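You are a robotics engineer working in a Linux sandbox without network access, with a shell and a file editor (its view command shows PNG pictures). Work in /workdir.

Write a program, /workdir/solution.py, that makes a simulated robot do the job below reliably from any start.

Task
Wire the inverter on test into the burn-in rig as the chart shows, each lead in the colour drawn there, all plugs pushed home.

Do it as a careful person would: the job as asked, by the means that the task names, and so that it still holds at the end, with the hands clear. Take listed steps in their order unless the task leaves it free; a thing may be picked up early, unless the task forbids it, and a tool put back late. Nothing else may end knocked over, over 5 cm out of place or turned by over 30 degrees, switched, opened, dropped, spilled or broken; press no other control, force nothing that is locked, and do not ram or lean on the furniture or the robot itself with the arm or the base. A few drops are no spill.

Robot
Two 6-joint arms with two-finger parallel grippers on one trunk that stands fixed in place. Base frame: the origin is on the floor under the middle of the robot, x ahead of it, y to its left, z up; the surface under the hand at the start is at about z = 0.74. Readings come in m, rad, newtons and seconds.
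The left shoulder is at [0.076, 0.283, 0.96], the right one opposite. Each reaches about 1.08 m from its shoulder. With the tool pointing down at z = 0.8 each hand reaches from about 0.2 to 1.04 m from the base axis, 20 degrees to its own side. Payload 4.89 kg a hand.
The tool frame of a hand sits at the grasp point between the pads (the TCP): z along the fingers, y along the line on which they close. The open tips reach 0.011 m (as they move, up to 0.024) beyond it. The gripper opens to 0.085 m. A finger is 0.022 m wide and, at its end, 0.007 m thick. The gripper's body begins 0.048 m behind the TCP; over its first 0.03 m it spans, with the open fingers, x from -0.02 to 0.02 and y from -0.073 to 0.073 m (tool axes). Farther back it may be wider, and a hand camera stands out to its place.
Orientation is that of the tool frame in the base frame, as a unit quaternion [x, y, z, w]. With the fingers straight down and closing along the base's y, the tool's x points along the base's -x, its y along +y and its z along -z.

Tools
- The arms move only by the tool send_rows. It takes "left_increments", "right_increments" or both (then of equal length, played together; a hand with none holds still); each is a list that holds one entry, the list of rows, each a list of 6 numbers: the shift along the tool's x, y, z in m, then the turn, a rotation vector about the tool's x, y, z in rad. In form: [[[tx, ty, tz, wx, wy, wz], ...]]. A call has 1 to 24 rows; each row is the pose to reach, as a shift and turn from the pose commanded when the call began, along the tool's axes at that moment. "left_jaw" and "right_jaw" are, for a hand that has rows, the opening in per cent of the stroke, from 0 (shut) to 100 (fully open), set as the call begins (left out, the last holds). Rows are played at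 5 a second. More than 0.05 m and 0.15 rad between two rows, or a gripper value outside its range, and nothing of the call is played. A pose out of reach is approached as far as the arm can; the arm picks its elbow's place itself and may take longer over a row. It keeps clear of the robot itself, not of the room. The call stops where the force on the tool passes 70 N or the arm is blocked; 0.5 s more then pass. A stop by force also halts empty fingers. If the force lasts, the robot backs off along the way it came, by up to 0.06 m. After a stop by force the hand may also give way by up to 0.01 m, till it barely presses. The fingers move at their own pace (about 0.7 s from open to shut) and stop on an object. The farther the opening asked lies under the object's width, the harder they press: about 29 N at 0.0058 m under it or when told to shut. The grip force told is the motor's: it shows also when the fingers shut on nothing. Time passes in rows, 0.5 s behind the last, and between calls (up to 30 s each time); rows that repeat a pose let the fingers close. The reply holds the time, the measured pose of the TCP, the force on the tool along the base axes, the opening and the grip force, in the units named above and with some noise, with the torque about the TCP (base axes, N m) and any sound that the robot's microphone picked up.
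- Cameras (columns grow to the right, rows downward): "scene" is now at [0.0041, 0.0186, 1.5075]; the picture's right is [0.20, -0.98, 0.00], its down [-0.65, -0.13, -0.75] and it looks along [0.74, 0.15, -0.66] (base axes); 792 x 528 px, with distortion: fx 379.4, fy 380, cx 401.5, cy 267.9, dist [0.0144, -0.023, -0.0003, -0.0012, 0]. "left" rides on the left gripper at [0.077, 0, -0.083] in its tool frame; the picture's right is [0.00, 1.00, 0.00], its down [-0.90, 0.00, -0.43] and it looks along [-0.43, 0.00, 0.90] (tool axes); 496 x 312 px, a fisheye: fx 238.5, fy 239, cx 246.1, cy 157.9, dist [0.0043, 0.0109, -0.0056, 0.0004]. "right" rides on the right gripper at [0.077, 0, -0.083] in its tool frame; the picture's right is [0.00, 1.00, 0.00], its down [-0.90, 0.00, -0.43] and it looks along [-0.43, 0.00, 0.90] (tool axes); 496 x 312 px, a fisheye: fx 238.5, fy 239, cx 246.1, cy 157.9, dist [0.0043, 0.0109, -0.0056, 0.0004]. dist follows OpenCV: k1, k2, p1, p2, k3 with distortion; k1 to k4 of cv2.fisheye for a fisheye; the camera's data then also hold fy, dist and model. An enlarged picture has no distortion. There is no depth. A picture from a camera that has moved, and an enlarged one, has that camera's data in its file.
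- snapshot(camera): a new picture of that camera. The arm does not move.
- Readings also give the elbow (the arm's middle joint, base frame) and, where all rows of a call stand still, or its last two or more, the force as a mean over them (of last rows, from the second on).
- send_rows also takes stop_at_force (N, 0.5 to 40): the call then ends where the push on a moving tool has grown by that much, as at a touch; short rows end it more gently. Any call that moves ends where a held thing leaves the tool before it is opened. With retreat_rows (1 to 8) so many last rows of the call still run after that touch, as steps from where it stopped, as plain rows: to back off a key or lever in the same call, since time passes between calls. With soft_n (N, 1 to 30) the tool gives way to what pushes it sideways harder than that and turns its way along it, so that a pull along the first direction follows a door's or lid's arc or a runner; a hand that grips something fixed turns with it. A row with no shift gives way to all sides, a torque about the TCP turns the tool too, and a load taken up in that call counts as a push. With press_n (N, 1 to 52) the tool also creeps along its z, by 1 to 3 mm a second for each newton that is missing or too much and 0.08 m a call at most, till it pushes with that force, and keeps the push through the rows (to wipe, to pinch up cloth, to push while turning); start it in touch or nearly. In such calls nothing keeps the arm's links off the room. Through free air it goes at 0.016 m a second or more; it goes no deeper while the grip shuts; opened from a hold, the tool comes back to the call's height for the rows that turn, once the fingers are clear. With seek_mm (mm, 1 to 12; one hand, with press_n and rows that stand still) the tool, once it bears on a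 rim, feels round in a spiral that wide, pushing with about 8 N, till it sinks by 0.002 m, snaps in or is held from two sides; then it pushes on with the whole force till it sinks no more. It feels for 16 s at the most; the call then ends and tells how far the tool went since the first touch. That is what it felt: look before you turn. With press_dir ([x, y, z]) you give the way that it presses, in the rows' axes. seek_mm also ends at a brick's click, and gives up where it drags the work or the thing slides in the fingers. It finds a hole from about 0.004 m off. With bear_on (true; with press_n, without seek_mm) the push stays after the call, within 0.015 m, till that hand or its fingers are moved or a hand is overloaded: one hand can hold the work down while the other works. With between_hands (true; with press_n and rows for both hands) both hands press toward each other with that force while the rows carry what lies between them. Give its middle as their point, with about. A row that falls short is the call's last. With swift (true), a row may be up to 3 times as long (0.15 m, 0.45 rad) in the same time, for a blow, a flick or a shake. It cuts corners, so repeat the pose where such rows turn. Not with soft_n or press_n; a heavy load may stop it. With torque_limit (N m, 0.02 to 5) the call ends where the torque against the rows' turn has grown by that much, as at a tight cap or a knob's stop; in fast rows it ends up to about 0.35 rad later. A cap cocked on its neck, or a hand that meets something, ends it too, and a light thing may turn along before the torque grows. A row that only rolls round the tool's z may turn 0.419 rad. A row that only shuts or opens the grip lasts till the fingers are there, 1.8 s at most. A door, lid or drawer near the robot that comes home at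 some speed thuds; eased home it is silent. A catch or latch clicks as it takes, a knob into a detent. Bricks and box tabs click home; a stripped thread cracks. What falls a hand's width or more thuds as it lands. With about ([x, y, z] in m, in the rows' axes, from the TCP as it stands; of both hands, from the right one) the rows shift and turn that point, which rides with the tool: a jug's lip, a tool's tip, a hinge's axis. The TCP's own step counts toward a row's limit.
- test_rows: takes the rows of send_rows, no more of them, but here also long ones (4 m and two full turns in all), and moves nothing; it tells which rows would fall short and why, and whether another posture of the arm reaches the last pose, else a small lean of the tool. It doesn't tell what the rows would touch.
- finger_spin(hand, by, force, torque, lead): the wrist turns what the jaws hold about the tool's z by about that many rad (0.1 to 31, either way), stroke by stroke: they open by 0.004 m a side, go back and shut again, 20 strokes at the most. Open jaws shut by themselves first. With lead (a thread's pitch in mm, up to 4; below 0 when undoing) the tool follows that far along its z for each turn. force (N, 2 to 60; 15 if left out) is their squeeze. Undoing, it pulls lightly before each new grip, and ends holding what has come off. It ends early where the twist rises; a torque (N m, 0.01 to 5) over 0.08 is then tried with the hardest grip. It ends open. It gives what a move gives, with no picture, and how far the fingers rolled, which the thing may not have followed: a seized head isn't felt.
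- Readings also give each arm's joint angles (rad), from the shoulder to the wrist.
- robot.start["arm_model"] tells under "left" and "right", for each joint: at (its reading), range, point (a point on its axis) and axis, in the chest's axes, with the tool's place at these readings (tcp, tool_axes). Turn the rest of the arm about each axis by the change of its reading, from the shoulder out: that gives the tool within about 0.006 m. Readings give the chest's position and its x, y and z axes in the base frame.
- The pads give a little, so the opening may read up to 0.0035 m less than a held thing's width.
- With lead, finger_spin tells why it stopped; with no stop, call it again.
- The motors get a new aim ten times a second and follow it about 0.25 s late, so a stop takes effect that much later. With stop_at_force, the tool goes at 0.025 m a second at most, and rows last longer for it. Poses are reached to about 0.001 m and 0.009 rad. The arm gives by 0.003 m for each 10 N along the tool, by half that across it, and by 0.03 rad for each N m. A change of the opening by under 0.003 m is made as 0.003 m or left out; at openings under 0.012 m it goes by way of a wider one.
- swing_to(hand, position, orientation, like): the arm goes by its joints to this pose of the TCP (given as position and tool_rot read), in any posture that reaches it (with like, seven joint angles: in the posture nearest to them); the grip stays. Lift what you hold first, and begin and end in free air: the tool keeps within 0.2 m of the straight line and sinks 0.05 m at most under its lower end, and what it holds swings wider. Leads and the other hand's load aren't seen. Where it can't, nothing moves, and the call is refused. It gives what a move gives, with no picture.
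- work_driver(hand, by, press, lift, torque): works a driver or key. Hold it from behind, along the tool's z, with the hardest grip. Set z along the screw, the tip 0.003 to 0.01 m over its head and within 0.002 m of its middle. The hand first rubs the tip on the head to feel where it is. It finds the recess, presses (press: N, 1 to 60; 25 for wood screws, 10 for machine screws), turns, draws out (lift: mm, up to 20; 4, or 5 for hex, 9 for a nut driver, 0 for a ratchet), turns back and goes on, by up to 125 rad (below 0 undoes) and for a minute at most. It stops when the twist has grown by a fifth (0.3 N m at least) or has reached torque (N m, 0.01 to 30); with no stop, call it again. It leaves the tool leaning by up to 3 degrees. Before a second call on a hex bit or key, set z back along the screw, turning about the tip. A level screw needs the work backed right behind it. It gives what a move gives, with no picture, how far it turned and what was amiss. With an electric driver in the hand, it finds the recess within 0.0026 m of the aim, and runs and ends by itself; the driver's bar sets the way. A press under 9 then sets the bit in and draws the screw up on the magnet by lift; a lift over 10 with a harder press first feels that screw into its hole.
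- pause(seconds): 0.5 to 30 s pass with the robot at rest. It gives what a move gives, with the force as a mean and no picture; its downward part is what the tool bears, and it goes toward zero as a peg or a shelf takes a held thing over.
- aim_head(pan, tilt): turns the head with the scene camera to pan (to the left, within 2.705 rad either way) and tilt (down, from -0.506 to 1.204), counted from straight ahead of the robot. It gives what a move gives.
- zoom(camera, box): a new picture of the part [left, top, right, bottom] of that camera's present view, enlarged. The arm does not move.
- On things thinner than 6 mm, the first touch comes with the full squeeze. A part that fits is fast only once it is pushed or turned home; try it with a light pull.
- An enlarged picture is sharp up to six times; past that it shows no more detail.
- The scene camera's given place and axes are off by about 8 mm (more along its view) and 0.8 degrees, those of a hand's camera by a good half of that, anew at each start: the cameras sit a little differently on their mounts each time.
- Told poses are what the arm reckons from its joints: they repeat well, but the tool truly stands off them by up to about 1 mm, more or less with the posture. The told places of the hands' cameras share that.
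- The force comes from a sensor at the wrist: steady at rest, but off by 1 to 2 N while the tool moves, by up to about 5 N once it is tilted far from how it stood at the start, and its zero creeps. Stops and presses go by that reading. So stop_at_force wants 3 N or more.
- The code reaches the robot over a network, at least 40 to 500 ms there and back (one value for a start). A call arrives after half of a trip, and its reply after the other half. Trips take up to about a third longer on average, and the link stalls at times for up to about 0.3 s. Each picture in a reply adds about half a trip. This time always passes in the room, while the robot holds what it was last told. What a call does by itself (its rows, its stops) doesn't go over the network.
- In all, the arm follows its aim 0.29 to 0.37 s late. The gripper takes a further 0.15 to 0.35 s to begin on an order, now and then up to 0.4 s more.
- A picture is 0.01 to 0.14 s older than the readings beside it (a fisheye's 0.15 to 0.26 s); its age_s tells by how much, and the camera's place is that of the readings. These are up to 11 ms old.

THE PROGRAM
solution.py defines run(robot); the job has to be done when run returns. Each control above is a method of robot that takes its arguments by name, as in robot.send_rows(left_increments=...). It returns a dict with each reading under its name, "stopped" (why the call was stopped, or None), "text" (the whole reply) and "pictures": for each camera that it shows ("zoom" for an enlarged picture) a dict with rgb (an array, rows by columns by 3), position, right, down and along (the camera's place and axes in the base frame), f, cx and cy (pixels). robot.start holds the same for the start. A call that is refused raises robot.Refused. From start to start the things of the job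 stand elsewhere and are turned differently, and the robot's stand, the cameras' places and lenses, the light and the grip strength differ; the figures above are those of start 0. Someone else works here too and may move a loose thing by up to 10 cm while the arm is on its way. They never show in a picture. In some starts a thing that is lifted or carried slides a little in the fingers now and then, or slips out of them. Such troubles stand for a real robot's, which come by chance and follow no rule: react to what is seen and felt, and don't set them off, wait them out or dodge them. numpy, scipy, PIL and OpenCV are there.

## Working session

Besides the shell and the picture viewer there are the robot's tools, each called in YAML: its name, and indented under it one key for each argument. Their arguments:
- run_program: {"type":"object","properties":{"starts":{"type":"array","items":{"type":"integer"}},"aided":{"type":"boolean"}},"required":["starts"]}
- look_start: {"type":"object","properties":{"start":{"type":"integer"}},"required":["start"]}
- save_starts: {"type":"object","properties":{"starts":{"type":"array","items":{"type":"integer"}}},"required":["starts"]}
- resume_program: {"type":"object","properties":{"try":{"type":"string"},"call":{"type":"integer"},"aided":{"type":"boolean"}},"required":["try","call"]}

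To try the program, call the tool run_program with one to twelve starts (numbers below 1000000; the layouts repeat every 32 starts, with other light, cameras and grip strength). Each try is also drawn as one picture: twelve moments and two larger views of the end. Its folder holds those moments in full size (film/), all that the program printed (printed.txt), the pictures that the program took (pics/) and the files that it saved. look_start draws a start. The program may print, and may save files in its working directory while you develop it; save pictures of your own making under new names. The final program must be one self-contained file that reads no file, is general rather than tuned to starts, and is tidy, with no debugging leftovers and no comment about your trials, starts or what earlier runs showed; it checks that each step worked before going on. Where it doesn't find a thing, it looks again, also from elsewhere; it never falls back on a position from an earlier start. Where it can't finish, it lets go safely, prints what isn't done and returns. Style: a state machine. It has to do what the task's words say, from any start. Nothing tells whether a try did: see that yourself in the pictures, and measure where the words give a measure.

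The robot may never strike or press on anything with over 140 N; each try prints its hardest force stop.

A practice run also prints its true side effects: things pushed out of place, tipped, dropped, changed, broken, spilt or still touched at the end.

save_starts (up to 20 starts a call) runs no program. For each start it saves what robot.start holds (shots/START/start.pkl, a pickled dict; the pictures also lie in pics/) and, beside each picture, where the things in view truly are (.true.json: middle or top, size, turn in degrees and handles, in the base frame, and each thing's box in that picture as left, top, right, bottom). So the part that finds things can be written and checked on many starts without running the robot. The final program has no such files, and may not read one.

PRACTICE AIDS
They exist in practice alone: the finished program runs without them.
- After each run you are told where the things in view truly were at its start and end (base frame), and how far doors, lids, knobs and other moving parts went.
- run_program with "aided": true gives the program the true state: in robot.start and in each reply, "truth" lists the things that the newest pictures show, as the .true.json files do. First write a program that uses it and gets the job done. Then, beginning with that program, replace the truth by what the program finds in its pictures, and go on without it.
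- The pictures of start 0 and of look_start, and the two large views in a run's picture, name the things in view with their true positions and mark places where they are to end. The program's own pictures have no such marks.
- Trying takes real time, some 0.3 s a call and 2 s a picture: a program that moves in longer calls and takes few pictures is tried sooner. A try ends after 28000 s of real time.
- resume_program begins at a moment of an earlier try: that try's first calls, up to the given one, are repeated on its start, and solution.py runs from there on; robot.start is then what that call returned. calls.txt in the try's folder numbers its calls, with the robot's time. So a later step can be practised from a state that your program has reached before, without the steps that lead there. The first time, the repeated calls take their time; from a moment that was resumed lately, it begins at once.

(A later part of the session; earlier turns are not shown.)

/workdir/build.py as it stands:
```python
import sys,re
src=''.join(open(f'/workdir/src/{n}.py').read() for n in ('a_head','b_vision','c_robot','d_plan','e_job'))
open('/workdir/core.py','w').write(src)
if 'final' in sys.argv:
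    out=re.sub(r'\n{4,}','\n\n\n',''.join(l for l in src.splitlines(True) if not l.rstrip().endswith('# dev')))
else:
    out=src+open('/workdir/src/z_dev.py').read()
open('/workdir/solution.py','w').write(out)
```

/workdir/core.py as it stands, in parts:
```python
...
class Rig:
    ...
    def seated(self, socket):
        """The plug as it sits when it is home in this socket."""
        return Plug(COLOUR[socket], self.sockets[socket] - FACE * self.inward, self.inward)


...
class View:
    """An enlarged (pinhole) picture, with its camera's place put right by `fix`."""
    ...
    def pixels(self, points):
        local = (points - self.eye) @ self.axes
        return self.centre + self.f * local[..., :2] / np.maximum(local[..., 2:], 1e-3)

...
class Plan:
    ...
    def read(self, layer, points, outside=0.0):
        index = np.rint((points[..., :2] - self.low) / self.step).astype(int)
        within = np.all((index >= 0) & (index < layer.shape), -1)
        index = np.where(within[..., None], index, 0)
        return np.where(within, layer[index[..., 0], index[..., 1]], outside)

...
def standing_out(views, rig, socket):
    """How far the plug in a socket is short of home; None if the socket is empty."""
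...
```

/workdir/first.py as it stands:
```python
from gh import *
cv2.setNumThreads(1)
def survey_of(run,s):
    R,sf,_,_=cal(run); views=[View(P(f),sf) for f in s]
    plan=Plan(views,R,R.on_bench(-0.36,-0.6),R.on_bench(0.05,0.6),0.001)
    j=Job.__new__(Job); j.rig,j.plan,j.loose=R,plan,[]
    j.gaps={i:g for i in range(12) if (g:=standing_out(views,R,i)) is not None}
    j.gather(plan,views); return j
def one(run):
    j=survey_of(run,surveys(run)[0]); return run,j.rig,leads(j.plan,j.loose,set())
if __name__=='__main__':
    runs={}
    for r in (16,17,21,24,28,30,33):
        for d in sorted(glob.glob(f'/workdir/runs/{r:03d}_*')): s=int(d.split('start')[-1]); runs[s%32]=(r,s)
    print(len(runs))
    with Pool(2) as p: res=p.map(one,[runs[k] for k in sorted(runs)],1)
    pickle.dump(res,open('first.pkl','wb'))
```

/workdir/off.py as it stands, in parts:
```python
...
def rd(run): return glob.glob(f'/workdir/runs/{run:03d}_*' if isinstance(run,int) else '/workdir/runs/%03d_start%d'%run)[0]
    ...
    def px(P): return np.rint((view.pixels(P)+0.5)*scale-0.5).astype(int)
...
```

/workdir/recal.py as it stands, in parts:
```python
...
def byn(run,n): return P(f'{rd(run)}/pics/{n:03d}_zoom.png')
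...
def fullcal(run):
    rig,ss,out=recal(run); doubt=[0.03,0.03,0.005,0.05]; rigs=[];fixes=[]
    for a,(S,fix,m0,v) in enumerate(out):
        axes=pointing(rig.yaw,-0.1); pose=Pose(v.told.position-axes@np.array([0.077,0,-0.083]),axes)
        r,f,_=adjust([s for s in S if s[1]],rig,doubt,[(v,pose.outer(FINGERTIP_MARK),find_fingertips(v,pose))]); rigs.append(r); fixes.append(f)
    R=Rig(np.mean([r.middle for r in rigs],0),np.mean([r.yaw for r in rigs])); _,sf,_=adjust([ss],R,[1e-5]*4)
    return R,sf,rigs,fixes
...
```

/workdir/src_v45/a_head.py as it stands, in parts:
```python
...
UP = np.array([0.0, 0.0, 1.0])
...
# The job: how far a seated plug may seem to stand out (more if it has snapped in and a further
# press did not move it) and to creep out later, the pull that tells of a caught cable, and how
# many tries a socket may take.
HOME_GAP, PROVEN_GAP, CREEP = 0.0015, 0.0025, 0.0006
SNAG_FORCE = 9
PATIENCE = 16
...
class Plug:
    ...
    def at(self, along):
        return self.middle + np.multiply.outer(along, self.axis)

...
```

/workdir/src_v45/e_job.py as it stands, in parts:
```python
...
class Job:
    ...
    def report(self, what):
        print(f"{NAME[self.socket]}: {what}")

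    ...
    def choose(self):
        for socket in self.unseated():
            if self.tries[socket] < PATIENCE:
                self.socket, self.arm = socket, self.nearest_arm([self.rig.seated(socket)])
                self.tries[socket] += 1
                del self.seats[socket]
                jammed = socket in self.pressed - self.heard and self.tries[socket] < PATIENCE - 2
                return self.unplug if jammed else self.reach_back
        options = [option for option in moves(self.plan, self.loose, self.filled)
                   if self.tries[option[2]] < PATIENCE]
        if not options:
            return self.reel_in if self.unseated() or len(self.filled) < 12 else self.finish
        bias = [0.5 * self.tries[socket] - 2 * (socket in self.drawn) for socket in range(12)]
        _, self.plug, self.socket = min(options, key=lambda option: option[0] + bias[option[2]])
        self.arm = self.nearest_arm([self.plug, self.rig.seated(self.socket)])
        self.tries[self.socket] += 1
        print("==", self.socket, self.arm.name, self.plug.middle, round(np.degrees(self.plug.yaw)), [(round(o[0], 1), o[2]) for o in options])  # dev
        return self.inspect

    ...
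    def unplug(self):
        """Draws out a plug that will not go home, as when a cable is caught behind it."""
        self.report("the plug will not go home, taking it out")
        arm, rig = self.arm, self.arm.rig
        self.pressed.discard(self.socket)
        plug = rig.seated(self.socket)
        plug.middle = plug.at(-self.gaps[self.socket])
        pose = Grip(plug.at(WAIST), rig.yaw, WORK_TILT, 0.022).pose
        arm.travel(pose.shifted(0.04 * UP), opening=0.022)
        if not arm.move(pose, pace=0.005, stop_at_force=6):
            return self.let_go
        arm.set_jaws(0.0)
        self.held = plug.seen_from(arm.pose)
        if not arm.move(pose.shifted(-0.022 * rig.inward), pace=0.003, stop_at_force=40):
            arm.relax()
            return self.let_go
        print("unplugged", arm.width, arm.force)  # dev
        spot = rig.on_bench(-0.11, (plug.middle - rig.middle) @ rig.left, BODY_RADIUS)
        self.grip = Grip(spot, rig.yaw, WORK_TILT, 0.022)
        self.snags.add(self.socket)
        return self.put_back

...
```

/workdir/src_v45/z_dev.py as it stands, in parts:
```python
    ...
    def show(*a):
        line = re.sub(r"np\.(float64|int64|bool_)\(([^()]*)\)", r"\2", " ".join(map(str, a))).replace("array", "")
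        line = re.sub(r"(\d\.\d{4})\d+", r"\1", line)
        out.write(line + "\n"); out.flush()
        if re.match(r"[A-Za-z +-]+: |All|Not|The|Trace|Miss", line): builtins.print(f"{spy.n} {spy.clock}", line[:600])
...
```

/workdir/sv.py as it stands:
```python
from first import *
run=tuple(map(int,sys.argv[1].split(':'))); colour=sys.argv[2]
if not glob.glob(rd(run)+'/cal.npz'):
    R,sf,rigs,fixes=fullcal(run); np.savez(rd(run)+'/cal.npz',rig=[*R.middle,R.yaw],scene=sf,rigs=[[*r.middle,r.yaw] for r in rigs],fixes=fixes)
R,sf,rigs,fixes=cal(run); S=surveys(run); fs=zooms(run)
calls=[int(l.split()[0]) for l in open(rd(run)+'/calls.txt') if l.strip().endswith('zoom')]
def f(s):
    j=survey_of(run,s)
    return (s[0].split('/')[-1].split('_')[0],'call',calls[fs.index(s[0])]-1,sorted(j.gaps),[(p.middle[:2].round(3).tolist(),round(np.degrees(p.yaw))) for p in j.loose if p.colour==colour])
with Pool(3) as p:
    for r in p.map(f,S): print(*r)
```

```bash
cd /workdir && python sv.py 045:289 green | head -20; cat seq.py | head -30; ls runs/045_start289/pics | sed -n 1,400p | grep zoom | grep png | tr '\n' ' ' | cut -c1-1500
```

```text
049 call 39 [] [([0.791, -0.333], -5), ([0.797, -0.27], -5)]
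088 call 68 [6] [([0.791, -0.333], -5), ([0.797, -0.27], -5)]
123 call 97 [6, 9] [([0.791, -0.333], -5), ([0.797, -0.27], -5)]
174 call 142 [6, 9, 11] [([0.797, -0.269], -7)]
189 call 155 [6, 9, 11] [([0.797, -0.269], -7)]
203 call 167 [6, 9, 11] [([0.797, -0.269], -7)]
216 call 179 [6, 9, 11] [([0.797, -0.269], -7)]
241 call 202 [6, 9, 11] [([0.799, -0.266], -2)]
276 call 234 [6, 8, 9, 11] []
297 call 254 [6, 8, 9, 11] []
316 call 271 [6, 8, 9, 11] []
337 call 291 [6, 8, 9, 11] []
370 call 323 [6, 7, 8, 9, 11] []
404 call 355 [6, 7, 8, 9, 10, 11] []
437 call 386 [5, 6, 7, 8, 9, 10, 11] []
469 call 417 [3, 5, 6, 7, 8, 9, 10, 11] []
500 call 447 [3, 4, 5, 6, 7, 8, 9, 10, 11] []
529 call 475 [1, 3, 4, 5, 6, 7, 8, 9, 10, 11] []
559 call 504 [1, 2, 3, 4, 5, 6, 7, 8, 9, 10, 11] []
590 call 534 [0, 1, 2, 3, 4, 5, 6, 7, 8, 9, 10, 11] []
import sys
from recal import *
core.print=lambda *a:None
run=tuple(map(int,sys.argv[1].split(':'))); R,sf,rigs,fixes=fullcal(run)
np.savez(rd(run)+'/cal.npz',rig=[*R.middle,R.yaw],scene=sf,rigs=[[*r.middle,r.yaw] for r in rigs],fixes=fixes)
y0,y1=map(float,sys.argv[2].split(',')); ims=[]
for n in map(int,sys.argv[3:]):
    views=[View(byn(run,k),sf) for k in (n,n+1,n+2)]
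    ys=np.arange(y0,y1,-0.0008); xs=np.arange(0.05,-0.27,-0.0008)
    pts=R.on_bench(xs[:,None,None],ys[None,:,None],BODY_RADIUS)
    rgb=views[0].sample(pts)
    for v in views[1:]: rgb=np.where(np.isnan(rgb),v.sample(pts),rgb)
    im=np.clip(np.nan_to_num(rgb)*200,0,255).astype(np.uint8).copy()
    cv2.putText(im,str(n),(3,390),0,0.7,(255,255,0),2); ims.append(im)
show(ims)
006_zoom.png 010_zoom.png 014_zoom.png 017_zoom.png 021_zoom.png 026_zoom.png 031_zoom.png 035_zoom.png 038_zoom.png 042_zoom.png 047_zoom.png 049_zoom.png 050_zoom.png 051_zoom.png 056_zoom.png 060_zoom.png 068_zoom.png 088_zoom.png 089_zoom.png 090_zoom.png 094_zoom.png 097_zoom.png 105_zoom.png 123_zoom.png 124_zoom.png 125_zoom.png 128_zoom.png 132_zoom.png 139_zoom.png 174_zoom.png 175_zoom.png 176_zoom.png 189_zoom.png 190_zoom.png 191_zoom.png 203_zoom.png 204_zoom.png 205_zoom.png 216_zoom.png 217_zoom.png 218_zoom.png 241_zoom.png 242_zoom.png 243_zoom.png 247_zoom.png 250_zoom.png 256_zoom.png 276_zoom.png 277_zoom.png 278_zoom.png 297_zoom.png 298_zoom.png 299_zoom.png 303_zoom.png 306_zoom.png 316_zoom.png 317_zoom.png 318_zoom.png 337_zoom.png 338_zoom.png 339_zoom.png 342_zoom.png 345_zoom.png 351_zoom.png 370_zoom.png 371_zoom.png 372_zoom.png 376_zoom.png 379_zoom.png 385_zoom.png 404_zoom.png 405_zoom.png 406_zoom.png 409_zoom.png 412_zoom.png 419_zoom.png 437_zoom.png 438_zoom.png 439_zoom.png 442_zoom.png 445_zoom.png 451_zoom.png 469_zoom.png 470_zoom.png 471_zoom.png 474_zoom.png 477_zoom.png 483_zoom.png 500_zoom.png 501_zoom.png 502_zoom.png 505_zoom.png 508_zoom.png 515_zoom.png 529_zoom.png 530_zoom.png 531_zoom.png 534_zoom.png 538_zoom.png 544_zoom.png 559_zoom.png 560_zoom.png 561_zoom.png 565_zoom.png 568_zoom.png 574_zoom.png 590_zoom.png 591_zoom.png 592_zoom.png 
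```

```bash
cd /workdir && python - <<'E'
from recal import *
core.print=lambda *a:None
run=(45,289); R,sf,rigs,fixes=fullcal(run)
ims=[]
for n in (174,189,203,216,241,276,297,590):
    views=[View(byn(run,k),sf) for k in (n,n+1,n+2)]
    print(n,[None if (g:=standing_out(views,R,i)) is None else round(1e3*float(g),1) for i in (6,8,9,11)])
    v=views[2]; px=v.pixels(R.seated(11).middle).astype(int)
    im=cv2.imread(rd(run)+f'/pics/{n+2:03d}_zoom.png')[...,::-1]
    c=im[max(px[1]-60,0):px[1]+60,max(px[0]-75,0):px[0]+45]
    c=cv2.resize(c,(390,390),interpolation=cv2.INTER_CUBIC); cv2.putText(c,str(n),(3,380),0,0.7,(255,255,0),2); ims.append(c)
show(ims)
E
```

```text
174 [0.6, None, 0.2, 17.0]
189 [0.9, None, 0.2, 17.7]
203 [0.9, None, 0.2, 18.1]
216 [0.7, None, 0.1, 18.3]
241 [0.8, None, 0.1, 0.6]
276 [0.8, 1.5, 0.4, 0.6]
297 [0.9, 0.4, 0.4, 0.6]
590 [0.6, 0.5, 0.5, 0.6]
```

View /workdir/v/a.png

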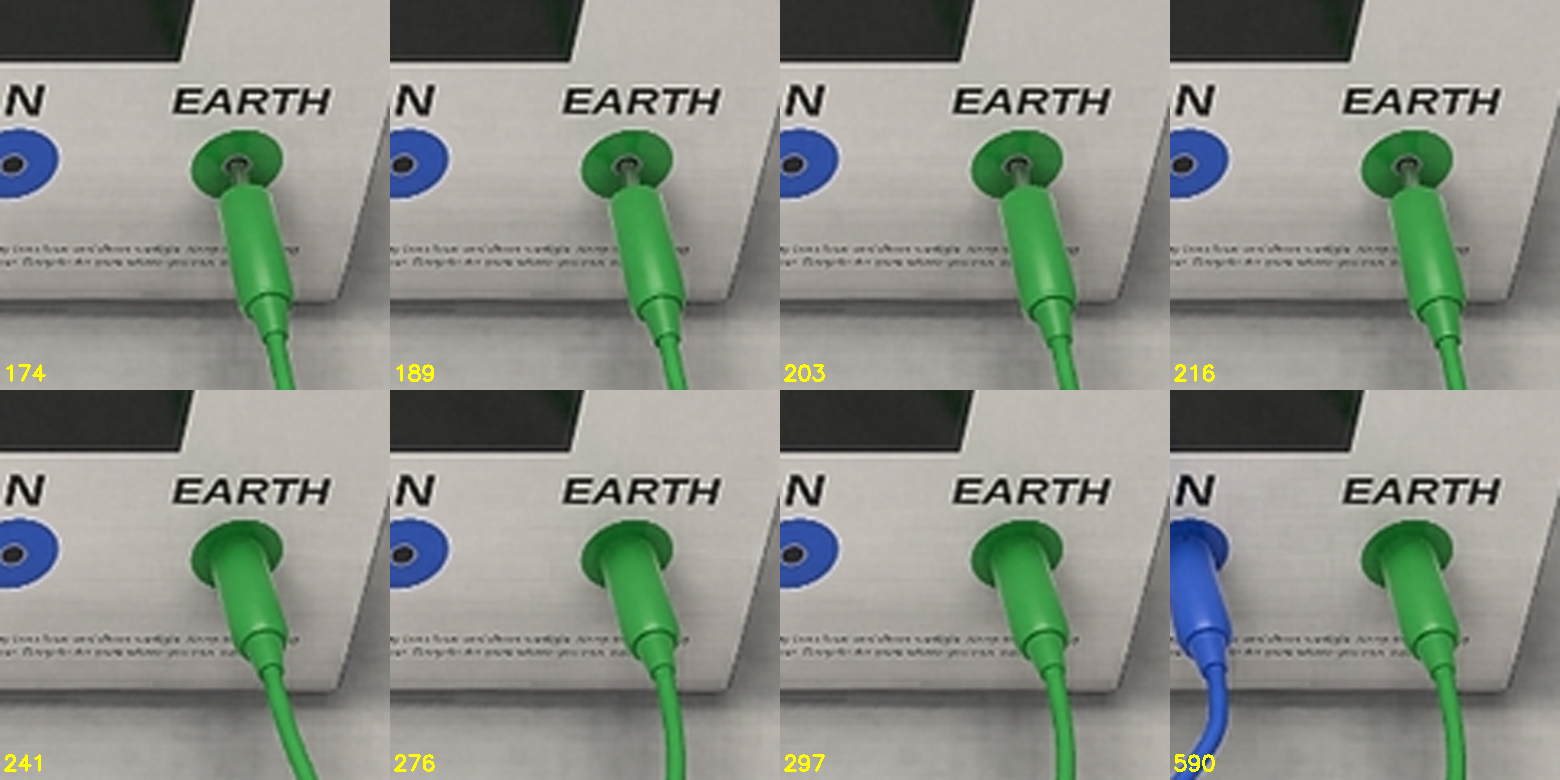

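```bash
cd /workdir && sed -n 143,205p runs/045_start289/calls.txt | tr '\n' ';'; echo; cat silent.txt seats.txt; echo -n /workdir/runs/045_start289 > resume.txt; echo 11 > silent.txt; echo 70 > stop.txt; ls runs/045_start289/cal.npz; python build.py
```

```text
143 341.6 s zoom;144 341.9 s zoom;145 342.2 s zoom;146 350.1 s send_rows;147 352.8 s send_rows;148 354.8 s send_rows;149 356.6 s send_rows;150 358.5 s send_rows;151 360.1 s send_rows;152 361.5 s send_rows;153 363.4 s send_rows;154 370.1 s send_rows;155 387.4 s send_rows;156 387.6 s zoom;157 388.0 s zoom;158 388.3 s zoom;159 396.8 s send_rows;160 399.5 s send_rows;161 401.5 s send_rows;162 403.7 s send_rows;163 405.4 s send_rows;164 406.8 s send_rows;165 408.6 s send_rows;166 415.5 s send_rows;167 432.6 s send_rows;168 432.8 s zoom;169 433.1 s zoom;170 433.4 s zoom;171 442.1 s send_rows;172 444.7 s send_rows;173 446.7 s send_rows;174 449.0 s send_rows;175 450.6 s send_rows;176 452.0 s send_rows;177 453.9 s send_rows;178 460.8 s send_rows;179 477.8 s send_rows;180 478.0 s zoom;181 478.4 s zoom;182 478.7 s zoom;183 486.5 s send_rows;184 489.1 s send_rows;185 491.1 s send_rows;186 492.6 s send_rows;187 494.0 s send_rows;188 495.4 s send_rows;189 496.9 s send_rows;190 498.3 s send_rows;191 499.7 s send_rows;192 501.1 s send_rows;193 502.6 s send_rows;194 504.0 s send_rows;195 505.4 s send_rows;196 506.7 s send_rows;197 508.5 s send_rows;198 510.2 s send_rows;199 511.6 s send_rows;200 513.4 s send_rows;201 519.8 s send_rows;202 537.4 s send_rows;203 537.6 s zoom;204 537.9 s zoom;205 538.2 s zoom;
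{}
runs/045_start289/cal.npz
```

resume_program:
  try: "045_start289"
  call: 142

```text
start 289: the program ran to its end; ended at 587 s after 72 calls; force stops 0; side effects: none; picture: runs/046_start289/film.png
truly, at the start (base frame, m): red test lead middle [0.688, 0.351, 0.743]; red banana plug middle [0.798, 0.384, 0.746], turned -89.0 degrees; red banana plug middle [0.799, 0.32, 0.746], turned -89.0 degrees; black test lead middle [0.648, 0.227, 0.743]; black banana plug middle [0.762, 0.237, 0.746], turned -101.0 degrees; black banana plug middle [0.75, 0.175, 0.746], turned -101.0 degrees; red test lead middle [0.654, 0.021, 0.743]; red banana plug middle [0.745, 0.09, 0.746], turned -69.0 degrees; red banana plug middle [0.768, 0.031, 0.746], turned -69.0 degrees; brown test lead middle [0.687, -0.139, 0.743]; brown banana plug middle [0.8, -0.124, 0.746], turned -99.0 degrees; brown banana plug middle [0.791, -0.187, 0.746], turned -99.0 degrees; blue test lead middle [0.745, -0.027, 0.744]; blue banana plug middle [0.846, 0.032, 0.746], turned -81.0 degrees; blue banana plug middle [0.855, -0.031, 0.746], turned -81.0 degrees; green test lead middle [0.684, -0.291, 0.743]
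truly, at the end (base frame, m): red test lead middle [0.688, 0.351, 0.743]; red banana plug middle [0.798, 0.384, 0.746], turned -89.0 degrees; red banana plug middle [0.799, 0.32, 0.746], turned -89.0 degrees; black test lead middle [0.648, 0.227, 0.743]; black banana plug middle [0.762, 0.237, 0.746], turned -101.0 degrees; black banana plug middle [0.75, 0.175, 0.746], turned -101.0 degrees; red test lead middle [0.654, 0.021, 0.743]; red banana plug middle [0.745, 0.09, 0.746], turned -69.0 degrees; red banana plug middle [0.768, 0.031, 0.746], turned -69.0 degrees; brown test lead middle [0.769, -0.136, 0.761]; brown banana plug middle [0.871, -0.051, 0.782], turned -90.0 degrees; brown banana plug middle [0.871, -0.221, 0.782], turned -90.0 degrees; blue test lead middle [0.745, -0.027, 0.744]; blue banana plug middle [0.846, 0.032, 0.746], turned -81.0 degrees; blue banana plug middle [0.855, -0.031, 0.746], turned -81.0 degrees; green test lead middle [0.723, -0.307, 0.748]
4 0 load EARTH: the plug will not go home, taking it out
17 390.1 load EARTH: the plug is not quite home
29 435.3 load EARTH: the plug is not quite home
41 480.3 load EARTH: the plug is not quite home
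53 524.9 load EARTH: the plug is not quite home
65 569.4 load EARTH: the plug is not quite home
gaps [0.5, 0.0, 18.7] real 257
```

```bash
cd /workdir && cat runs/046_start289/log.txt; ls runs/046_start289/pics | tr '\n' ' '
```

```text
[survey call 1 zoom 0 t 0 real 3]
filled {6: 0.5, 9: -0.0, 11: 16.9}
[choose call 4 zoom 3 t 0 real 11]
[unplug call 4 zoom 3 t 0 real 11]
load EARTH: the plug will not go home, taking it out
    8 STOPPED stopped in row 4 (right hand): the held thing left the tool; the commanded pose is now the measured one
[let_go call 8 zoom 3 t 359.5 real 24]
[withdraw call 10 zoom 3 t 362.9 real 28]
[survey call 14 zoom 3 t 390.1 real 52]
filled {6: 0.5, 9: -0.0, 11: 17.9}
[choose call 17 zoom 6 t 390.1 real 60]
[reach_back call 17 zoom 6 t 390.1 real 60]
load EARTH: the plug is not quite home
[press_home call 18 zoom 6 t 399.6 real 67]
relief 0.0
[let_go call 20 zoom 6 t 404.6 real 72]
[withdraw call 22 zoom 6 t 408.1 real 76]
[survey call 26 zoom 6 t 435.3 real 99]
filled {6: 0.5, 9: -0.1, 11: 18.1}
[choose call 29 zoom 9 t 435.3 real 108]
[reach_back call 29 zoom 9 t 435.3 real 108]
load EARTH: the plug is not quite home
[press_home call 30 zoom 9 t 445.0 real 114]
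relief 0.0
[let_go call 32 zoom 9 t 449.7 real 119]
[withdraw call 34 zoom 9 t 453.1 real 123]
[survey call 38 zoom 9 t 480.3 real 145]
filled {6: 0.5, 9: -0.0, 11: 18.7}
[choose call 41 zoom 12 t 480.3 real 152]
[reach_back call 41 zoom 12 t 480.3 real 152]
load EARTH: the plug is not quite home
[press_home call 42 zoom 12 t 489.8 real 159]
relief 0.0
[let_go call 44 zoom 12 t 494.3 real 164]
[withdraw call 46 zoom 12 t 497.8 real 167]
[survey call 50 zoom 12 t 524.9 real 190]
filled {6: 0.5, 9: -0.0, 11: 18.8}
[choose call 53 zoom 15 t 524.9 real 198]
[reach_back call 53 zoom 15 t 524.9 real 198]
load EARTH: the plug is not quite home
[press_home call 54 zoom 15 t 534.1 real 204]
relief 0.0
[let_go call 56 zoom 15 t 538.8 real 208]
[withdraw call 58 zoom 15 t 542.2 real 212]
[survey call 62 zoom 15 t 569.4 real 235]
filled {6: 0.5, 9: 0.0, 11: 18.7}
[choose call 65 zoom 18 t 569.4 real 243]
[reach_back call 65 zoom 18 t 569.4 real 243]
load EARTH: the plug is not quite home
[press_home call 66 zoom 18 t 578.8 real 250]
relief 0.0
[let_go call 68 zoom 18 t 583.5 real 254]
177_scene.json 177_scene.png 178_zoom.json 178_zoom.png 179_zoom.json 179_zoom.png 180_zoom.json 180_zoom.png 193_zoom.json 193_zoom.png 194_zoom.json 194_zoom.png 195_zoom.json 195_zoom.png 207_zoom.json 207_zoom.png 208_zoom.json 208_zoom.png 209_zoom.json 209_zoom.png 220_zoom.json 220_zoom.png 221_zoom.json 221_zoom.png 222_zoom.json 222_zoom.png 234_zoom.json 234_zoom.png 235_zoom.json 235_zoom.png 236_zoom.json 236_zoom.png 247_zoom.json 247_zoom.png 248_zoom.json 248_zoom.png 249_zoom.json 249_zoom.png 
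```

```bash
cd /workdir && echo -n > silent.txt; echo 50 > stop.txt; python - <<'E'
import cv2
ims=[cv2.imread(f'/workdir/runs/045_start289/pics/{n}_zoom.png') for n in ('128','132','139')]
ims=[cv2.resize(i,(int(i.shape[1]*500/i.shape[0]),500)) for i in ims]
import numpy as np
cv2.imwrite('/workdir/v/a.png',np.hstack(ims))
E
```

```text
(no output)
```

resume_program:
  try: "045_start289"
  call: 97

```text
start 289: the program ran to its end; ended at 346 s after 53 calls; force stops 0; side effects: rig green earth lead a is still touched; picture: runs/047_start289/film.png
truly, at the start (base frame, m): red test lead middle [0.688, 0.351, 0.743]; red banana plug middle [0.798, 0.384, 0.746], turned -89.0 degrees; red banana plug middle [0.799, 0.32, 0.746], turned -89.0 degrees; black test lead middle [0.648, 0.227, 0.743]; black banana plug middle [0.762, 0.237, 0.746], turned -101.0 degrees; black banana plug middle [0.75, 0.175, 0.746], turned -101.0 degrees; red test lead middle [0.654, 0.021, 0.743]; red banana plug middle [0.745, 0.09, 0.746], turned -69.0 degrees; red banana plug middle [0.768, 0.031, 0.746], turned -69.0 degrees; brown test lead middle [0.687, -0.139, 0.743]; brown banana plug middle [0.8, -0.124, 0.746], turned -99.0 degrees; brown banana plug middle [0.791, -0.187, 0.746], turned -99.0 degrees; blue test lead middle [0.745, -0.027, 0.744]; blue banana plug middle [0.846, 0.032, 0.746], turned -81.0 degrees; blue banana plug middle [0.855, -0.031, 0.746], turned -81.0 degrees; green test lead middle [0.684, -0.291, 0.743]
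truly, at the end (base frame, m): red test lead middle [0.688, 0.351, 0.743]; red banana plug middle [0.798, 0.384, 0.746], turned -89.0 degrees; red banana plug middle [0.799, 0.32, 0.746], turned -89.0 degrees; black test lead middle [0.648, 0.227, 0.743]; black banana plug middle [0.762, 0.237, 0.746], turned -101.0 degrees; black banana plug middle [0.75, 0.175, 0.746], turned -101.0 degrees; red test lead middle [0.654, 0.021, 0.743]; red banana plug middle [0.745, 0.09, 0.746], turned -69.0 degrees; red banana plug middle [0.768, 0.031, 0.746], turned -69.0 degrees; brown test lead middle [0.769, -0.136, 0.761]; brown banana plug middle [0.871, -0.051, 0.782], turned -90.0 degrees; brown banana plug middle [0.871, -0.221, 0.782], turned -90.0 degrees; blue test lead middle [0.745, -0.027, 0.744]; blue banana plug middle [0.846, 0.032, 0.746], turned -81.0 degrees; blue banana plug middle [0.855, -0.031, 0.746], turned -81.0 degrees; green test lead middle [0.755, -0.209, 0.752]
19 262.9 load EARTH: the plug slipped out of the fingers
gaps [0.5, -0.0] real 169
```

View /workdir/v/a.png

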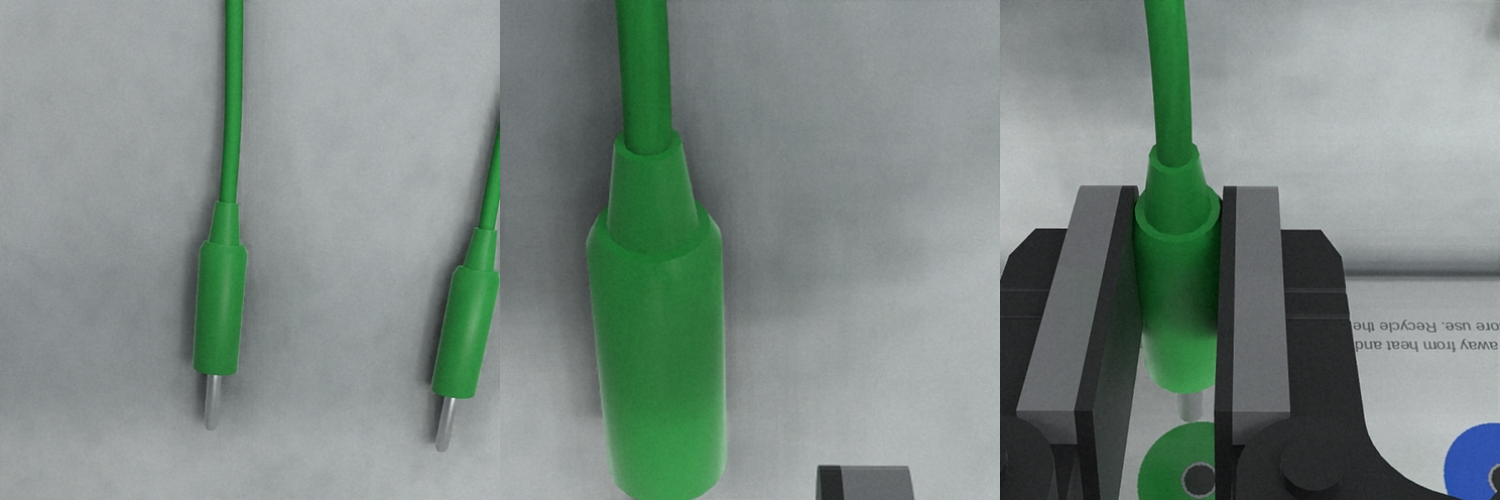

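```bash
cd /workdir && cat runs/047_start289/log.txt; sed -n '/^def fit_plug/,/^def find_hole/p' src/b_vision.py
```

```text
[survey call 1 zoom 0 t 0 real 3]
filled {6: 0.5, 9: -0.0}
[choose call 4 zoom 3 t 0 real 10]
links [  42. -100. -100. -100. -100.   40.] [  42. -100. -100. -100. -100.   40.]
== 11 right [ 0.7909 -0.3333  0.7461] -5 [(2.4, 0), (2.0, 2), (4.3, 3), (4.5, 5), (3.9, 1), (3.9, 4), (2.2, 7), (1.2, 10), (0.9, 8), (0.9, 11)]
[inspect call 4 zoom 3 t 0 real 12]
inspect [ 0.7914 -0.3338  0.7467] Grip(point=([ 0.7825, -0.333 ,  0.7467]), yaw=-0.0938, tilt=0.25, opening=0.022, entry=None) 0.0 backing 0.0
[grasp call 7 zoom 4 t 240.0 real 21]
lying [(0.01, 0.0, 0.89), (0.02, -0.0, 0.76)]
touch [ 0.0005 -0.0002 -0.0005] True
[carry call 12 zoom 5 t 249.7 real 29]
[aim call 14 zoom 5 t 256.8 real 47]
held [ 0.  -0.7  0.2] [-0.004  0.003] 0.76 | slid [ 0.1 -0.8  0.1] [-0.005  0.003] 0.76
[enter call 16 zoom 6 t 258.0 real 50]
    17 STOPPED stopped in row 3 (right hand): the held thing left the tool; the commanded pose is now the measured one
load EARTH: the plug slipped out of the fingers
[let_go call 19 zoom 6 t 262.9 real 57]
[withdraw call 21 zoom 6 t 266.6 real 60]
[survey call 25 zoom 6 t 294.0 real 84]
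filled {6: 0.5, 9: -0.0}
[choose call 28 zoom 9 t 294.0 real 92]
links [  42. -100. -100. -100. -100.   40.] [  42. -100. -100. -100. -100.   40.]
== 8 right [ 0.7971 -0.269   0.7461] -6 [(2.4, 0), (2.0, 2), (4.3, 3), (4.5, 5), (3.9, 1), (3.9, 4), (2.8, 7), (1.9, 10), (1.1, 8), (0.9, 11)]
[inspect call 28 zoom 9 t 294.0 real 94]
inspect [ 0.7974 -0.2699  0.7467] Grip(point=([ 0.7884, -0.2689,  0.7467]), yaw=-0.1034, tilt=0.25, opening=0.022, entry=None) 0.0 backing 0.0
[grasp call 31 zoom 10 t 306.0 real 103]
lying [(-0.0, 0.3, 0.78), (0.03, 0.3, 0.68)]
touch [ 0.      0.0006 -0.0006] True
[carry call 36 zoom 11 t 315.9 real 113]
[aim call 38 zoom 11 t 327.1 real 139]
held [ 0.8 -1.   0.5] [-0.008 -0.011] 0.76 | slid [ 0.6 -1.   0.6] [-0.009 -0.014] 0.74
[enter call 40 zoom 12 t 328.3 real 141]
enter 0.0076 [-5.9 -0.8  1.1] False
[push call 44 zoom 12 t 336.2 real 155]
   drive [ 2.4 -0.6  0.5] [-10.5  -1.3  -0.1] 0.012 False
   drive [ 3.2 -0.3  0.1] [-13.8  -1.    1.1] 0.012 False
   drive [ 4.5 -0.6  0.2] [-22.1  -0.1   1.7] 0.012 False
   drive [ 8.2 -0.4  0.1] [-16.   -1.2   0.8] 0.012 True
   drive [ 8.2 -0.4  0.2] [-21.4  -0.3   0.5] 0.012 True
def fit_plug(views, plug, doubt, reach=0.003, held=False):
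    """Fits a plug to its outline in the views.  Returns it and the share of outline that agrees.

    `doubt` tells how far it may lie from where it is given: along, sideways, upward,
    in yaw and in pitch.  Blur and gloss swell or shrink the outline, so the widths of the
    body and of the strain relief are fitted too.
    """
    side = unit(np.cross(UP, plug.axis))
    frame = np.array([plug.axis, side, np.cross(plug.axis, side)])
    noise = 0.00005 + 0.3 * np.mean([view.pixel_size(plug.middle) for view in views])
    doubt, change, fitted = np.append(doubt, [0.0002, 0.0004]), np.zeros(7), plug
    for scale in (1, 1, 0.6, 0.4, 0.25, 0.15, 0.1):
        window = max(reach * scale, 5 * noise)
        edges = [plug_edges(view, fitted, window, held) for view in views]
        points, normals, offsets = (np.concatenate(part) for part in zip(*edges))
        arms = np.cross(points - fitted.middle, normals)
        relief = (points - fitted.middle) @ fitted.axis < SHOULDER - 0.002
        slopes = np.column_stack([normals @ frame.T, arms @ frame[2], -arms @ frame[1], ~relief, relief])
        offsets, step = offsets - slopes[:, 5:] @ change[5:], np.zeros(7)
        for _ in range(4):
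            weight = 1 / (1 + ((offsets - slopes @ step) / (0.4 * window)) ** 2) ** 2 / (2 * noise) ** 2
            step = np.linalg.solve(slopes.T * weight @ slopes + np.diag(doubt ** -2),
                                   slopes.T * weight @ offsets - change / doubt ** 2)
        change += step
        fitted = Plug(plug.colour, plug.middle + change[:3] @ frame,
                      unit(plug.axis + np.tan(change[3:5]) @ frame[1:]))
    agreeing = np.abs(offsets - slopes @ step) < 2.5 * noise
    return fitted, agreeing.sum() / (len(views) * len(outline(plug, views[0].eye, held)[0]))


def find_lying_plug(views, plug, propped):
    """The plug as two views show it.  `propped` tells that its cable may well be holding its tail up."""
    fits = [fit_plug(views, plug, [0.002, 0.002, 0.0004, 0.05, 0.007])]
    for pitch in (0, -0.15, -0.3, -0.45, -0.6) if propped else (0,):
        start = Plug(plug.colour, plug.middle - 0.013 * pitch * UP, unit(plug.axis + np.tan(pitch) * UP))
        raised, agreement = fit_plug(views, start, [0.002, 0.002, 0.004, 0.05, 0.2], 0.005)
        fits.append((raised, agreement - (0.05 if propped else 0.15)))
    print("lying", [(round(p.pitch, 2), round(1e3 * (p.middle - plug.middle)[2], 1), round(a, 2)) for p, a in fits])  # dev
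    return max(fits, key=lambda fit: fit[1])[0]


def search_held_plug(view, plug):
    """The least slide between the fingers that lays the plug's outline on the picture's."""
    side = unit(np.cross(UP, plug.axis))
    up = np.cross(plug.axis, side)
    across = unit(np.cross(side, plug.middle - view.eye))
    slides = np.linspace(-0.012, 0.012, 81)
    best, best_score = plug, -np.inf
    for pitch, aside in itertools.product(np.linspace(-0.6, 0.6, 49), (0, -0.0004, 0.0004)):
        axis = unit(plug.axis + np.tan(pitch) * up)
        trial = Plug(plug.colour, plug.at(WAIST) - WAIST * axis + aside * side, axis)
        points, normals, _ = outline(trial, view.eye, held=True)
        points = points + np.outer(slides, across)[:, None]
        inside, outside = (view.sample(points + gap * normals) for gap in (-0.0004, 0.0004))
        score = edge_merit(plug.colour, inside, outside).sum(1) - 200 * np.abs(slides) - 4 * abs(pitch)
        if score.max() > best_score:
            best_score = score.max()
            best = Plug(plug.colour, trial.middle + slides[score.argmax()] * across, axis)
    return best


def find_held_plug(view, expected):
    """The held plug, also if it has slid in the fingers, and the share of outline that agrees."""
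    plug, agreement = fit_plug([view], expected, [0.0007, 0.0005, 0.0005, 0.015, 0.025], 0.0015, held=True)
    slid, better = fit_plug([view], search_held_plug(view, expected),
                            [0.0007, 0.0005, 0.0005, 0.015, 0.05], 0.001, held=True)
    print("held", (1e3 * (plug.at(TIP) - expected.at(TIP))).round(1), plug.axis[1:].round(3), round(agreement, 2), "| slid", (1e3 * (slid.at(TIP) - expected.at(TIP))).round(1), slid.axis[1:].round(3), round(better, 2))  # dev
    return (slid, better) if better > agreement + 0.08 else (plug, agreement)


class Plan:
    """A map of the leads in a box of the bench, from views that were taken from one place."""

    def __init__(self, views, rig, low, high, step):
        self.rig, self.low, self.step, self.eye = rig, np.array(low[:2]), step, views[0].eye
        self.level = rig.bench + BODY_RADIUS
        x, y = np.meshgrid(*(np.arange(a, b, step) for a, b in zip(low[:2], high[:2])), indexing="ij")
        self.points = np.stack([x, y, np.full_like(x, self.level)], -1)
        rgb = views[0].sample(self.points)
        for view in views[1:]:
            rgb = np.where(np.isnan(rgb), view.sample(self.points), rgb)
        size = int(0.04 / step) | 1
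        smooth = cv2.blur(np.nan_to_num(rgb, nan=1.0).min(2), (3, 3))
        ground = cv2.morphologyEx(smooth, cv2.MORPH_CLOSE, np.ones((size, size), np.uint8))
        self.shares = colour_shares(rgb, ground + 1e-3)
        depth = rig.depth(self.points)
        for colour in ("black", "green"):
            self.shares[colour] *= (ground > 0.35) & (depth > -BENCH_DEPTH)
        self.bench = (depth < -0.005) & (depth > -BENCH_DEPTH)
        self.taken = np.maximum(np.minimum(sum(self.shares.values()), 1), np.isnan(rgb[..., 0]))

    def flattened(self, points):
        """Where points show on the map."""
        return self.eye + (points - self.eye) * (self.level - self.eye[2]) / (points - self.eye)[..., 2:]

    def read(self, layer, points, outside=0.0):
        index = np.rint((points[..., :2] - self.low) / self.step).astype(int)
        within = np.all((index >= 0) & (index < layer.shape), -1)
        index = np.where(within[..., None], index, 0)
        return np.where(within, layer[index[..., 0], index[..., 1]], outside)

    def add_pins(self, plugs):
        """Marks the bare pins as taken, since their metal looks like the bench."""
        for plug in plugs:
            self.taken[self.near(plug.at(np.linspace(FACE, TIP, 9)), 0.0025)] = 1

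    def near(self, points, distance):
        """The cells of the map within this distance of where the points show."""
        tree = cKDTree(self.flattened(points)[:, :2])
        return np.isfinite(tree.query(self.points[..., :2], distance_upper_bound=distance)[0])

    def others(self, colour):
        return np.minimum(sum(self.shares[other] for other in COLOURS if other != colour), 1)

    def plugs(self, colour):
        """The loose plugs of one colour, the clearest first."""
        own = self.shares[colour] * self.bench
        other = self.others(colour) * self.bench
        width = int(0.008 / self.step) | 1
        thick = cv2.blur(own, (width, width)) > 0.6
        labels, count = ndimage.label(thick)
        stride = max(round(0.0015 / self.step), 1)
        found = []
        for label in range(1, count + 1):
            blob = labels == label
            if blob.sum() * self.step ** 2 > 3e-5:
                blob = ndimage.binary_dilation(blob, iterations=2 * stride)
                spots = self.points[::stride, ::stride][blob[::stride, ::stride]][:3000]
                found += self._match(colour, spots, own + 0.6 * other, own)
        kept = []
        for _, plug in sorted(found, key=lambda item: -item[0]):
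            gaps = [np.linalg.norm(plug.at(np.linspace(-0.014, 0.008, 5))[:, None]
                                   - rival.at(np.linspace(SHOULDER, FACE, 9)), axis=2).min()
                    for rival in kept]
            if min(gaps, default=1) > 0.007:
                kept.append(plug)
        return kept

    def _match(self, colour, spots, covered, own):
        """Tries a plug's shape at these spots in every direction: [(score, plug)]."""
        centre, found = spots.mean(0), []
        for yaw in np.arange(72) * np.pi / 36:
            plug = Plug(colour, centre, heading(yaw))
            points, normals, along = outline(plug, self.eye)
            body = (along > SHOULDER) & (along < FACE)

            def mean(layer, probes):
                return self.read(layer, spots[:, None] + self.flattened(probes) - centre).mean(1)

            core = np.vstack([(points - 0.0018 * normals)[body | (along == FACE)],
                              plug.at(np.linspace(-0.014, 0.009, 8))])
            filled, truly = mean(np.minimum(covered, 1), core), mean(own, core)
            score = (filled - 0.4 * mean(own, (points + 0.003 * normals)[body])
                     + 0.25 * (mean(covered, plug.at(np.linspace(-0.034, -0.021, 6))) - 1)
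                     - 0.25 * mean(own, np.vstack([(points + 0.003 * normals)[along == FACE],
                                                   plug.at(np.linspace(0.021, 0.030, 10))]))
                     - 0.25 * mean(own, (points + 0.0028 * normals)[along < SHOULDER]))
            score = np.where((truly > 0.55) & (score > 0.6), score, 0)
            for _ in range(3):
                best = score.argmax()
                if score[best] > 0:
                    found.append((score[best], Plug(colour, spots[best], plug.axis)))
                score[np.linalg.norm(spots - spots[best], axis=1) < 0.01] = 0
        return found

    def follow(self, plug, length):
        """Follows the cable from a plug's tail, by a beam search that favours gentle bends.

        Returns, for each 5 mm of the way, the surviving (paths, headings, scores).
        """
        own = self.shares[plug.colour]
        width = int(0.003 / self.step) | 1
        merit = cv2.blur(np.maximum(own, 0.5 * self.others(plug.colour)), (width, width)) - 0.7
        start, behind = self.flattened(plug.at(np.array([TAIL, TAIL - 0.01])))
        yaws = np.full(5, np.arctan2(*(behind - start)[1::-1]))
        paths = (start + np.outer(np.linspace(-0.003, 0.003, 5), heading(yaws[0] + np.pi / 2)))[:, None]
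        scores, stages = np.zeros(5), []
        bends = np.array([0, -0.1, 0.1, -0.22, 0.22, -0.4, 0.4, -0.65, 0.65])
        for _ in range(round(length / 0.005)):
            yaw = (yaws[:, None] + bends).ravel()
            parent = np.repeat(np.arange(len(yaws)), len(bends))
            end = paths[parent, -1] + 0.005 * heading(yaw)
            score = (scores[parent] + self.read(merit, end, -0.2) - 1.5 * np.tile(bends, len(yaws)) ** 2
                     + self.read(merit, end - 0.0025 * heading(yaw), -0.2))
            order = np.argsort(-score)
            cells = np.rint(np.column_stack([end[order, :2] / 0.0015, yaw[order] / 0.15])).astype(int)
            keep = order[np.sort(np.unique(cells, axis=0, return_index=True)[1])[:400]]
            paths = np.concatenate([paths[parent[keep]], end[keep, None]], 1)
            yaws, scores = yaw[keep], score[keep]
            stages.append((paths, yaws, scores))
        return stages

    def trace(self, plug):
        """The likeliest course of the cable from a plug's tail, in steps of 5 mm."""
        paths, _, scores = self.follow(plug, CABLE_LENGTH)[-1]
        return paths[scores.argmax()]

    def far_end(self, plug):
        """The plug that would lie where the cable from this one ends or leaves the bench."""
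        cable = self.trace(plug)
        cable = cable[np.minimum.accumulate(self.rig.depth(cable)) > 0.005 - BENCH_DEPTH]
        axis = unit(cable[-1] - cable[-3])
        return Plug(plug.colour, cable[-1] - TAIL * axis, axis)

    def links(self, plug, ends):
        """How well the cable from `plug` leads to each of the plugs `ends`."""
        best = np.full(len(ends), -100.0)
        for paths, yaws, scores in self.follow(plug, CABLE_LENGTH + 0.07):
            stretch = (0.005 * (paths.shape[1] - 1) - CABLE_LENGTH) / 0.03
            for i, end in enumerate(ends):
                tail, middle = self.flattened(end.at(np.array([TAIL, 0.0])))
                miss = np.linalg.norm(paths[:, -1] - tail, axis=1) / 0.006
                skew = wrapped(yaws - np.arctan2(*(middle - tail)[1::-1])) / 0.5
                best[i] = max(best[i], np.max(scores - miss ** 2 - skew ** 2 - stretch ** 2))
        return best
```

```bash
cd /workdir && python - <<'E'
p='src/e_job.py'; s=open(p).read()
s=s.replace("""                return self.unplug if jammed else self.reach_back
""","""                return self.unplug if jammed or self.gaps[socket] > LOOSE_GAP else self.reach_back
""")
s=s.replace('''        """Draws out a plug that will not go home, as when a cable is caught behind it."""
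        self.report("the plug will not go home, taking it out")
        arm, rig = self.arm, self.arm.rig
        self.pressed.discard(self.socket)
        plug = rig.seated(self.socket)
        plug.middle = plug.at(-self.gaps[self.socket])
''','''        """Draws out a plug that has a cable caught behind it, or that droops from the tip of its pin."""
        self.report("the plug will not go home, taking it out")
        arm, rig, gap = self.arm, self.arm.rig, self.gaps[self.socket]
        self.pressed.discard(self.socket)
        plug = rig.seated(self.socket)
        plug.middle = plug.at(-0.8 * gap) - 0.6 * gap * UP
''')
open(p,'w').write(s)
p='src/a_head.py'; s=open(p).read()
s=s.replace("""# press did not move it) and to creep out later, the pull that tells of a caught cable, and how
# many tries a socket may take.
HOME_GAP, PROVEN_GAP, CREEP = 0.0015, 0.0025, 0.0006
""","""# press did not move it) and to creep out later, the gap at which a plug is too loose to be pressed,
# the pull that tells of a caught cable, and how many tries a socket may take.
HOME_GAP, PROVEN_GAP, CREEP = 0.0015, 0.0025, 0.0006
LOOSE_GAP = 0.010
""")
open(p,'w').write(s)
E
echo 11 > silent.txt; echo 75 > stop.txt; python build.py; grep -h "^filled" runs/*/log.txt | python -c "
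import sys,re,collections
c=collections.Counter()
for l in sys.stdin:
    for v in re.findall(r': (-?[\d.]+)',l):
        if float(v)>3: c[round(float(v))]+=1
print(sorted(c.items()))"
```

```text
[(3, 7), (4, 18), (7, 2), (8, 5), (9, 1), (17, 1), (18, 3), (19, 3)]
```

resume_program:
  try: "045_start289"
  call: 142

```text
start 289: the program ran to its end; ended at 575 s after 77 calls; force stops 0; side effects: rig green earth lead b is still touched; picture: runs/048_start289/film.png
truly, at the start (base frame, m): red test lead middle [0.688, 0.351, 0.743]; red banana plug middle [0.798, 0.384, 0.746], turned -89.0 degrees; red banana plug middle [0.799, 0.32, 0.746], turned -89.0 degrees; black test lead middle [0.648, 0.227, 0.743]; black banana plug middle [0.762, 0.237, 0.746], turned -101.0 degrees; black banana plug middle [0.75, 0.175, 0.746], turned -101.0 degrees; red test lead middle [0.654, 0.021, 0.743]; red banana plug middle [0.745, 0.09, 0.746], turned -69.0 degrees; red banana plug middle [0.768, 0.031, 0.746], turned -69.0 degrees; brown test lead middle [0.687, -0.139, 0.743]; brown banana plug middle [0.8, -0.124, 0.746], turned -99.0 degrees; brown banana plug middle [0.791, -0.187, 0.746], turned -99.0 degrees; blue test lead middle [0.745, -0.027, 0.744]; blue banana plug middle [0.846, 0.032, 0.746], turned -81.0 degrees; blue banana plug middle [0.855, -0.031, 0.746], turned -81.0 degrees; green test lead middle [0.684, -0.291, 0.743]
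truly, at the end (base frame, m): red test lead middle [0.688, 0.351, 0.743]; red banana plug middle [0.798, 0.384, 0.746], turned -89.0 degrees; red banana plug middle [0.799, 0.32, 0.746], turned -89.0 degrees; black test lead middle [0.648, 0.227, 0.743]; black banana plug middle [0.762, 0.237, 0.746], turned -101.0 degrees; black banana plug middle [0.75, 0.175, 0.746], turned -101.0 degrees; red test lead middle [0.654, 0.021, 0.743]; red banana plug middle [0.745, 0.09, 0.746], turned -69.0 degrees; red banana plug middle [0.768, 0.031, 0.746], turned -69.0 degrees; brown test lead middle [0.769, -0.136, 0.761]; brown banana plug middle [0.871, -0.051, 0.782], turned -90.0 degrees; brown banana plug middle [0.871, -0.221, 0.782], turned -90.0 degrees; blue test lead middle [0.745, -0.027, 0.744]; blue banana plug middle [0.846, 0.032, 0.746], turned -81.0 degrees; blue banana plug middle [0.855, -0.031, 0.746], turned -81.0 degrees; green test lead middle [0.752, -0.225, 0.761]
4 0 load EARTH: the plug will not go home, taking it out
51 496.9 load EARTH: no room to grip the plug, drawing it clear
gaps [0.5, 0.4, -0.1] real 277
```

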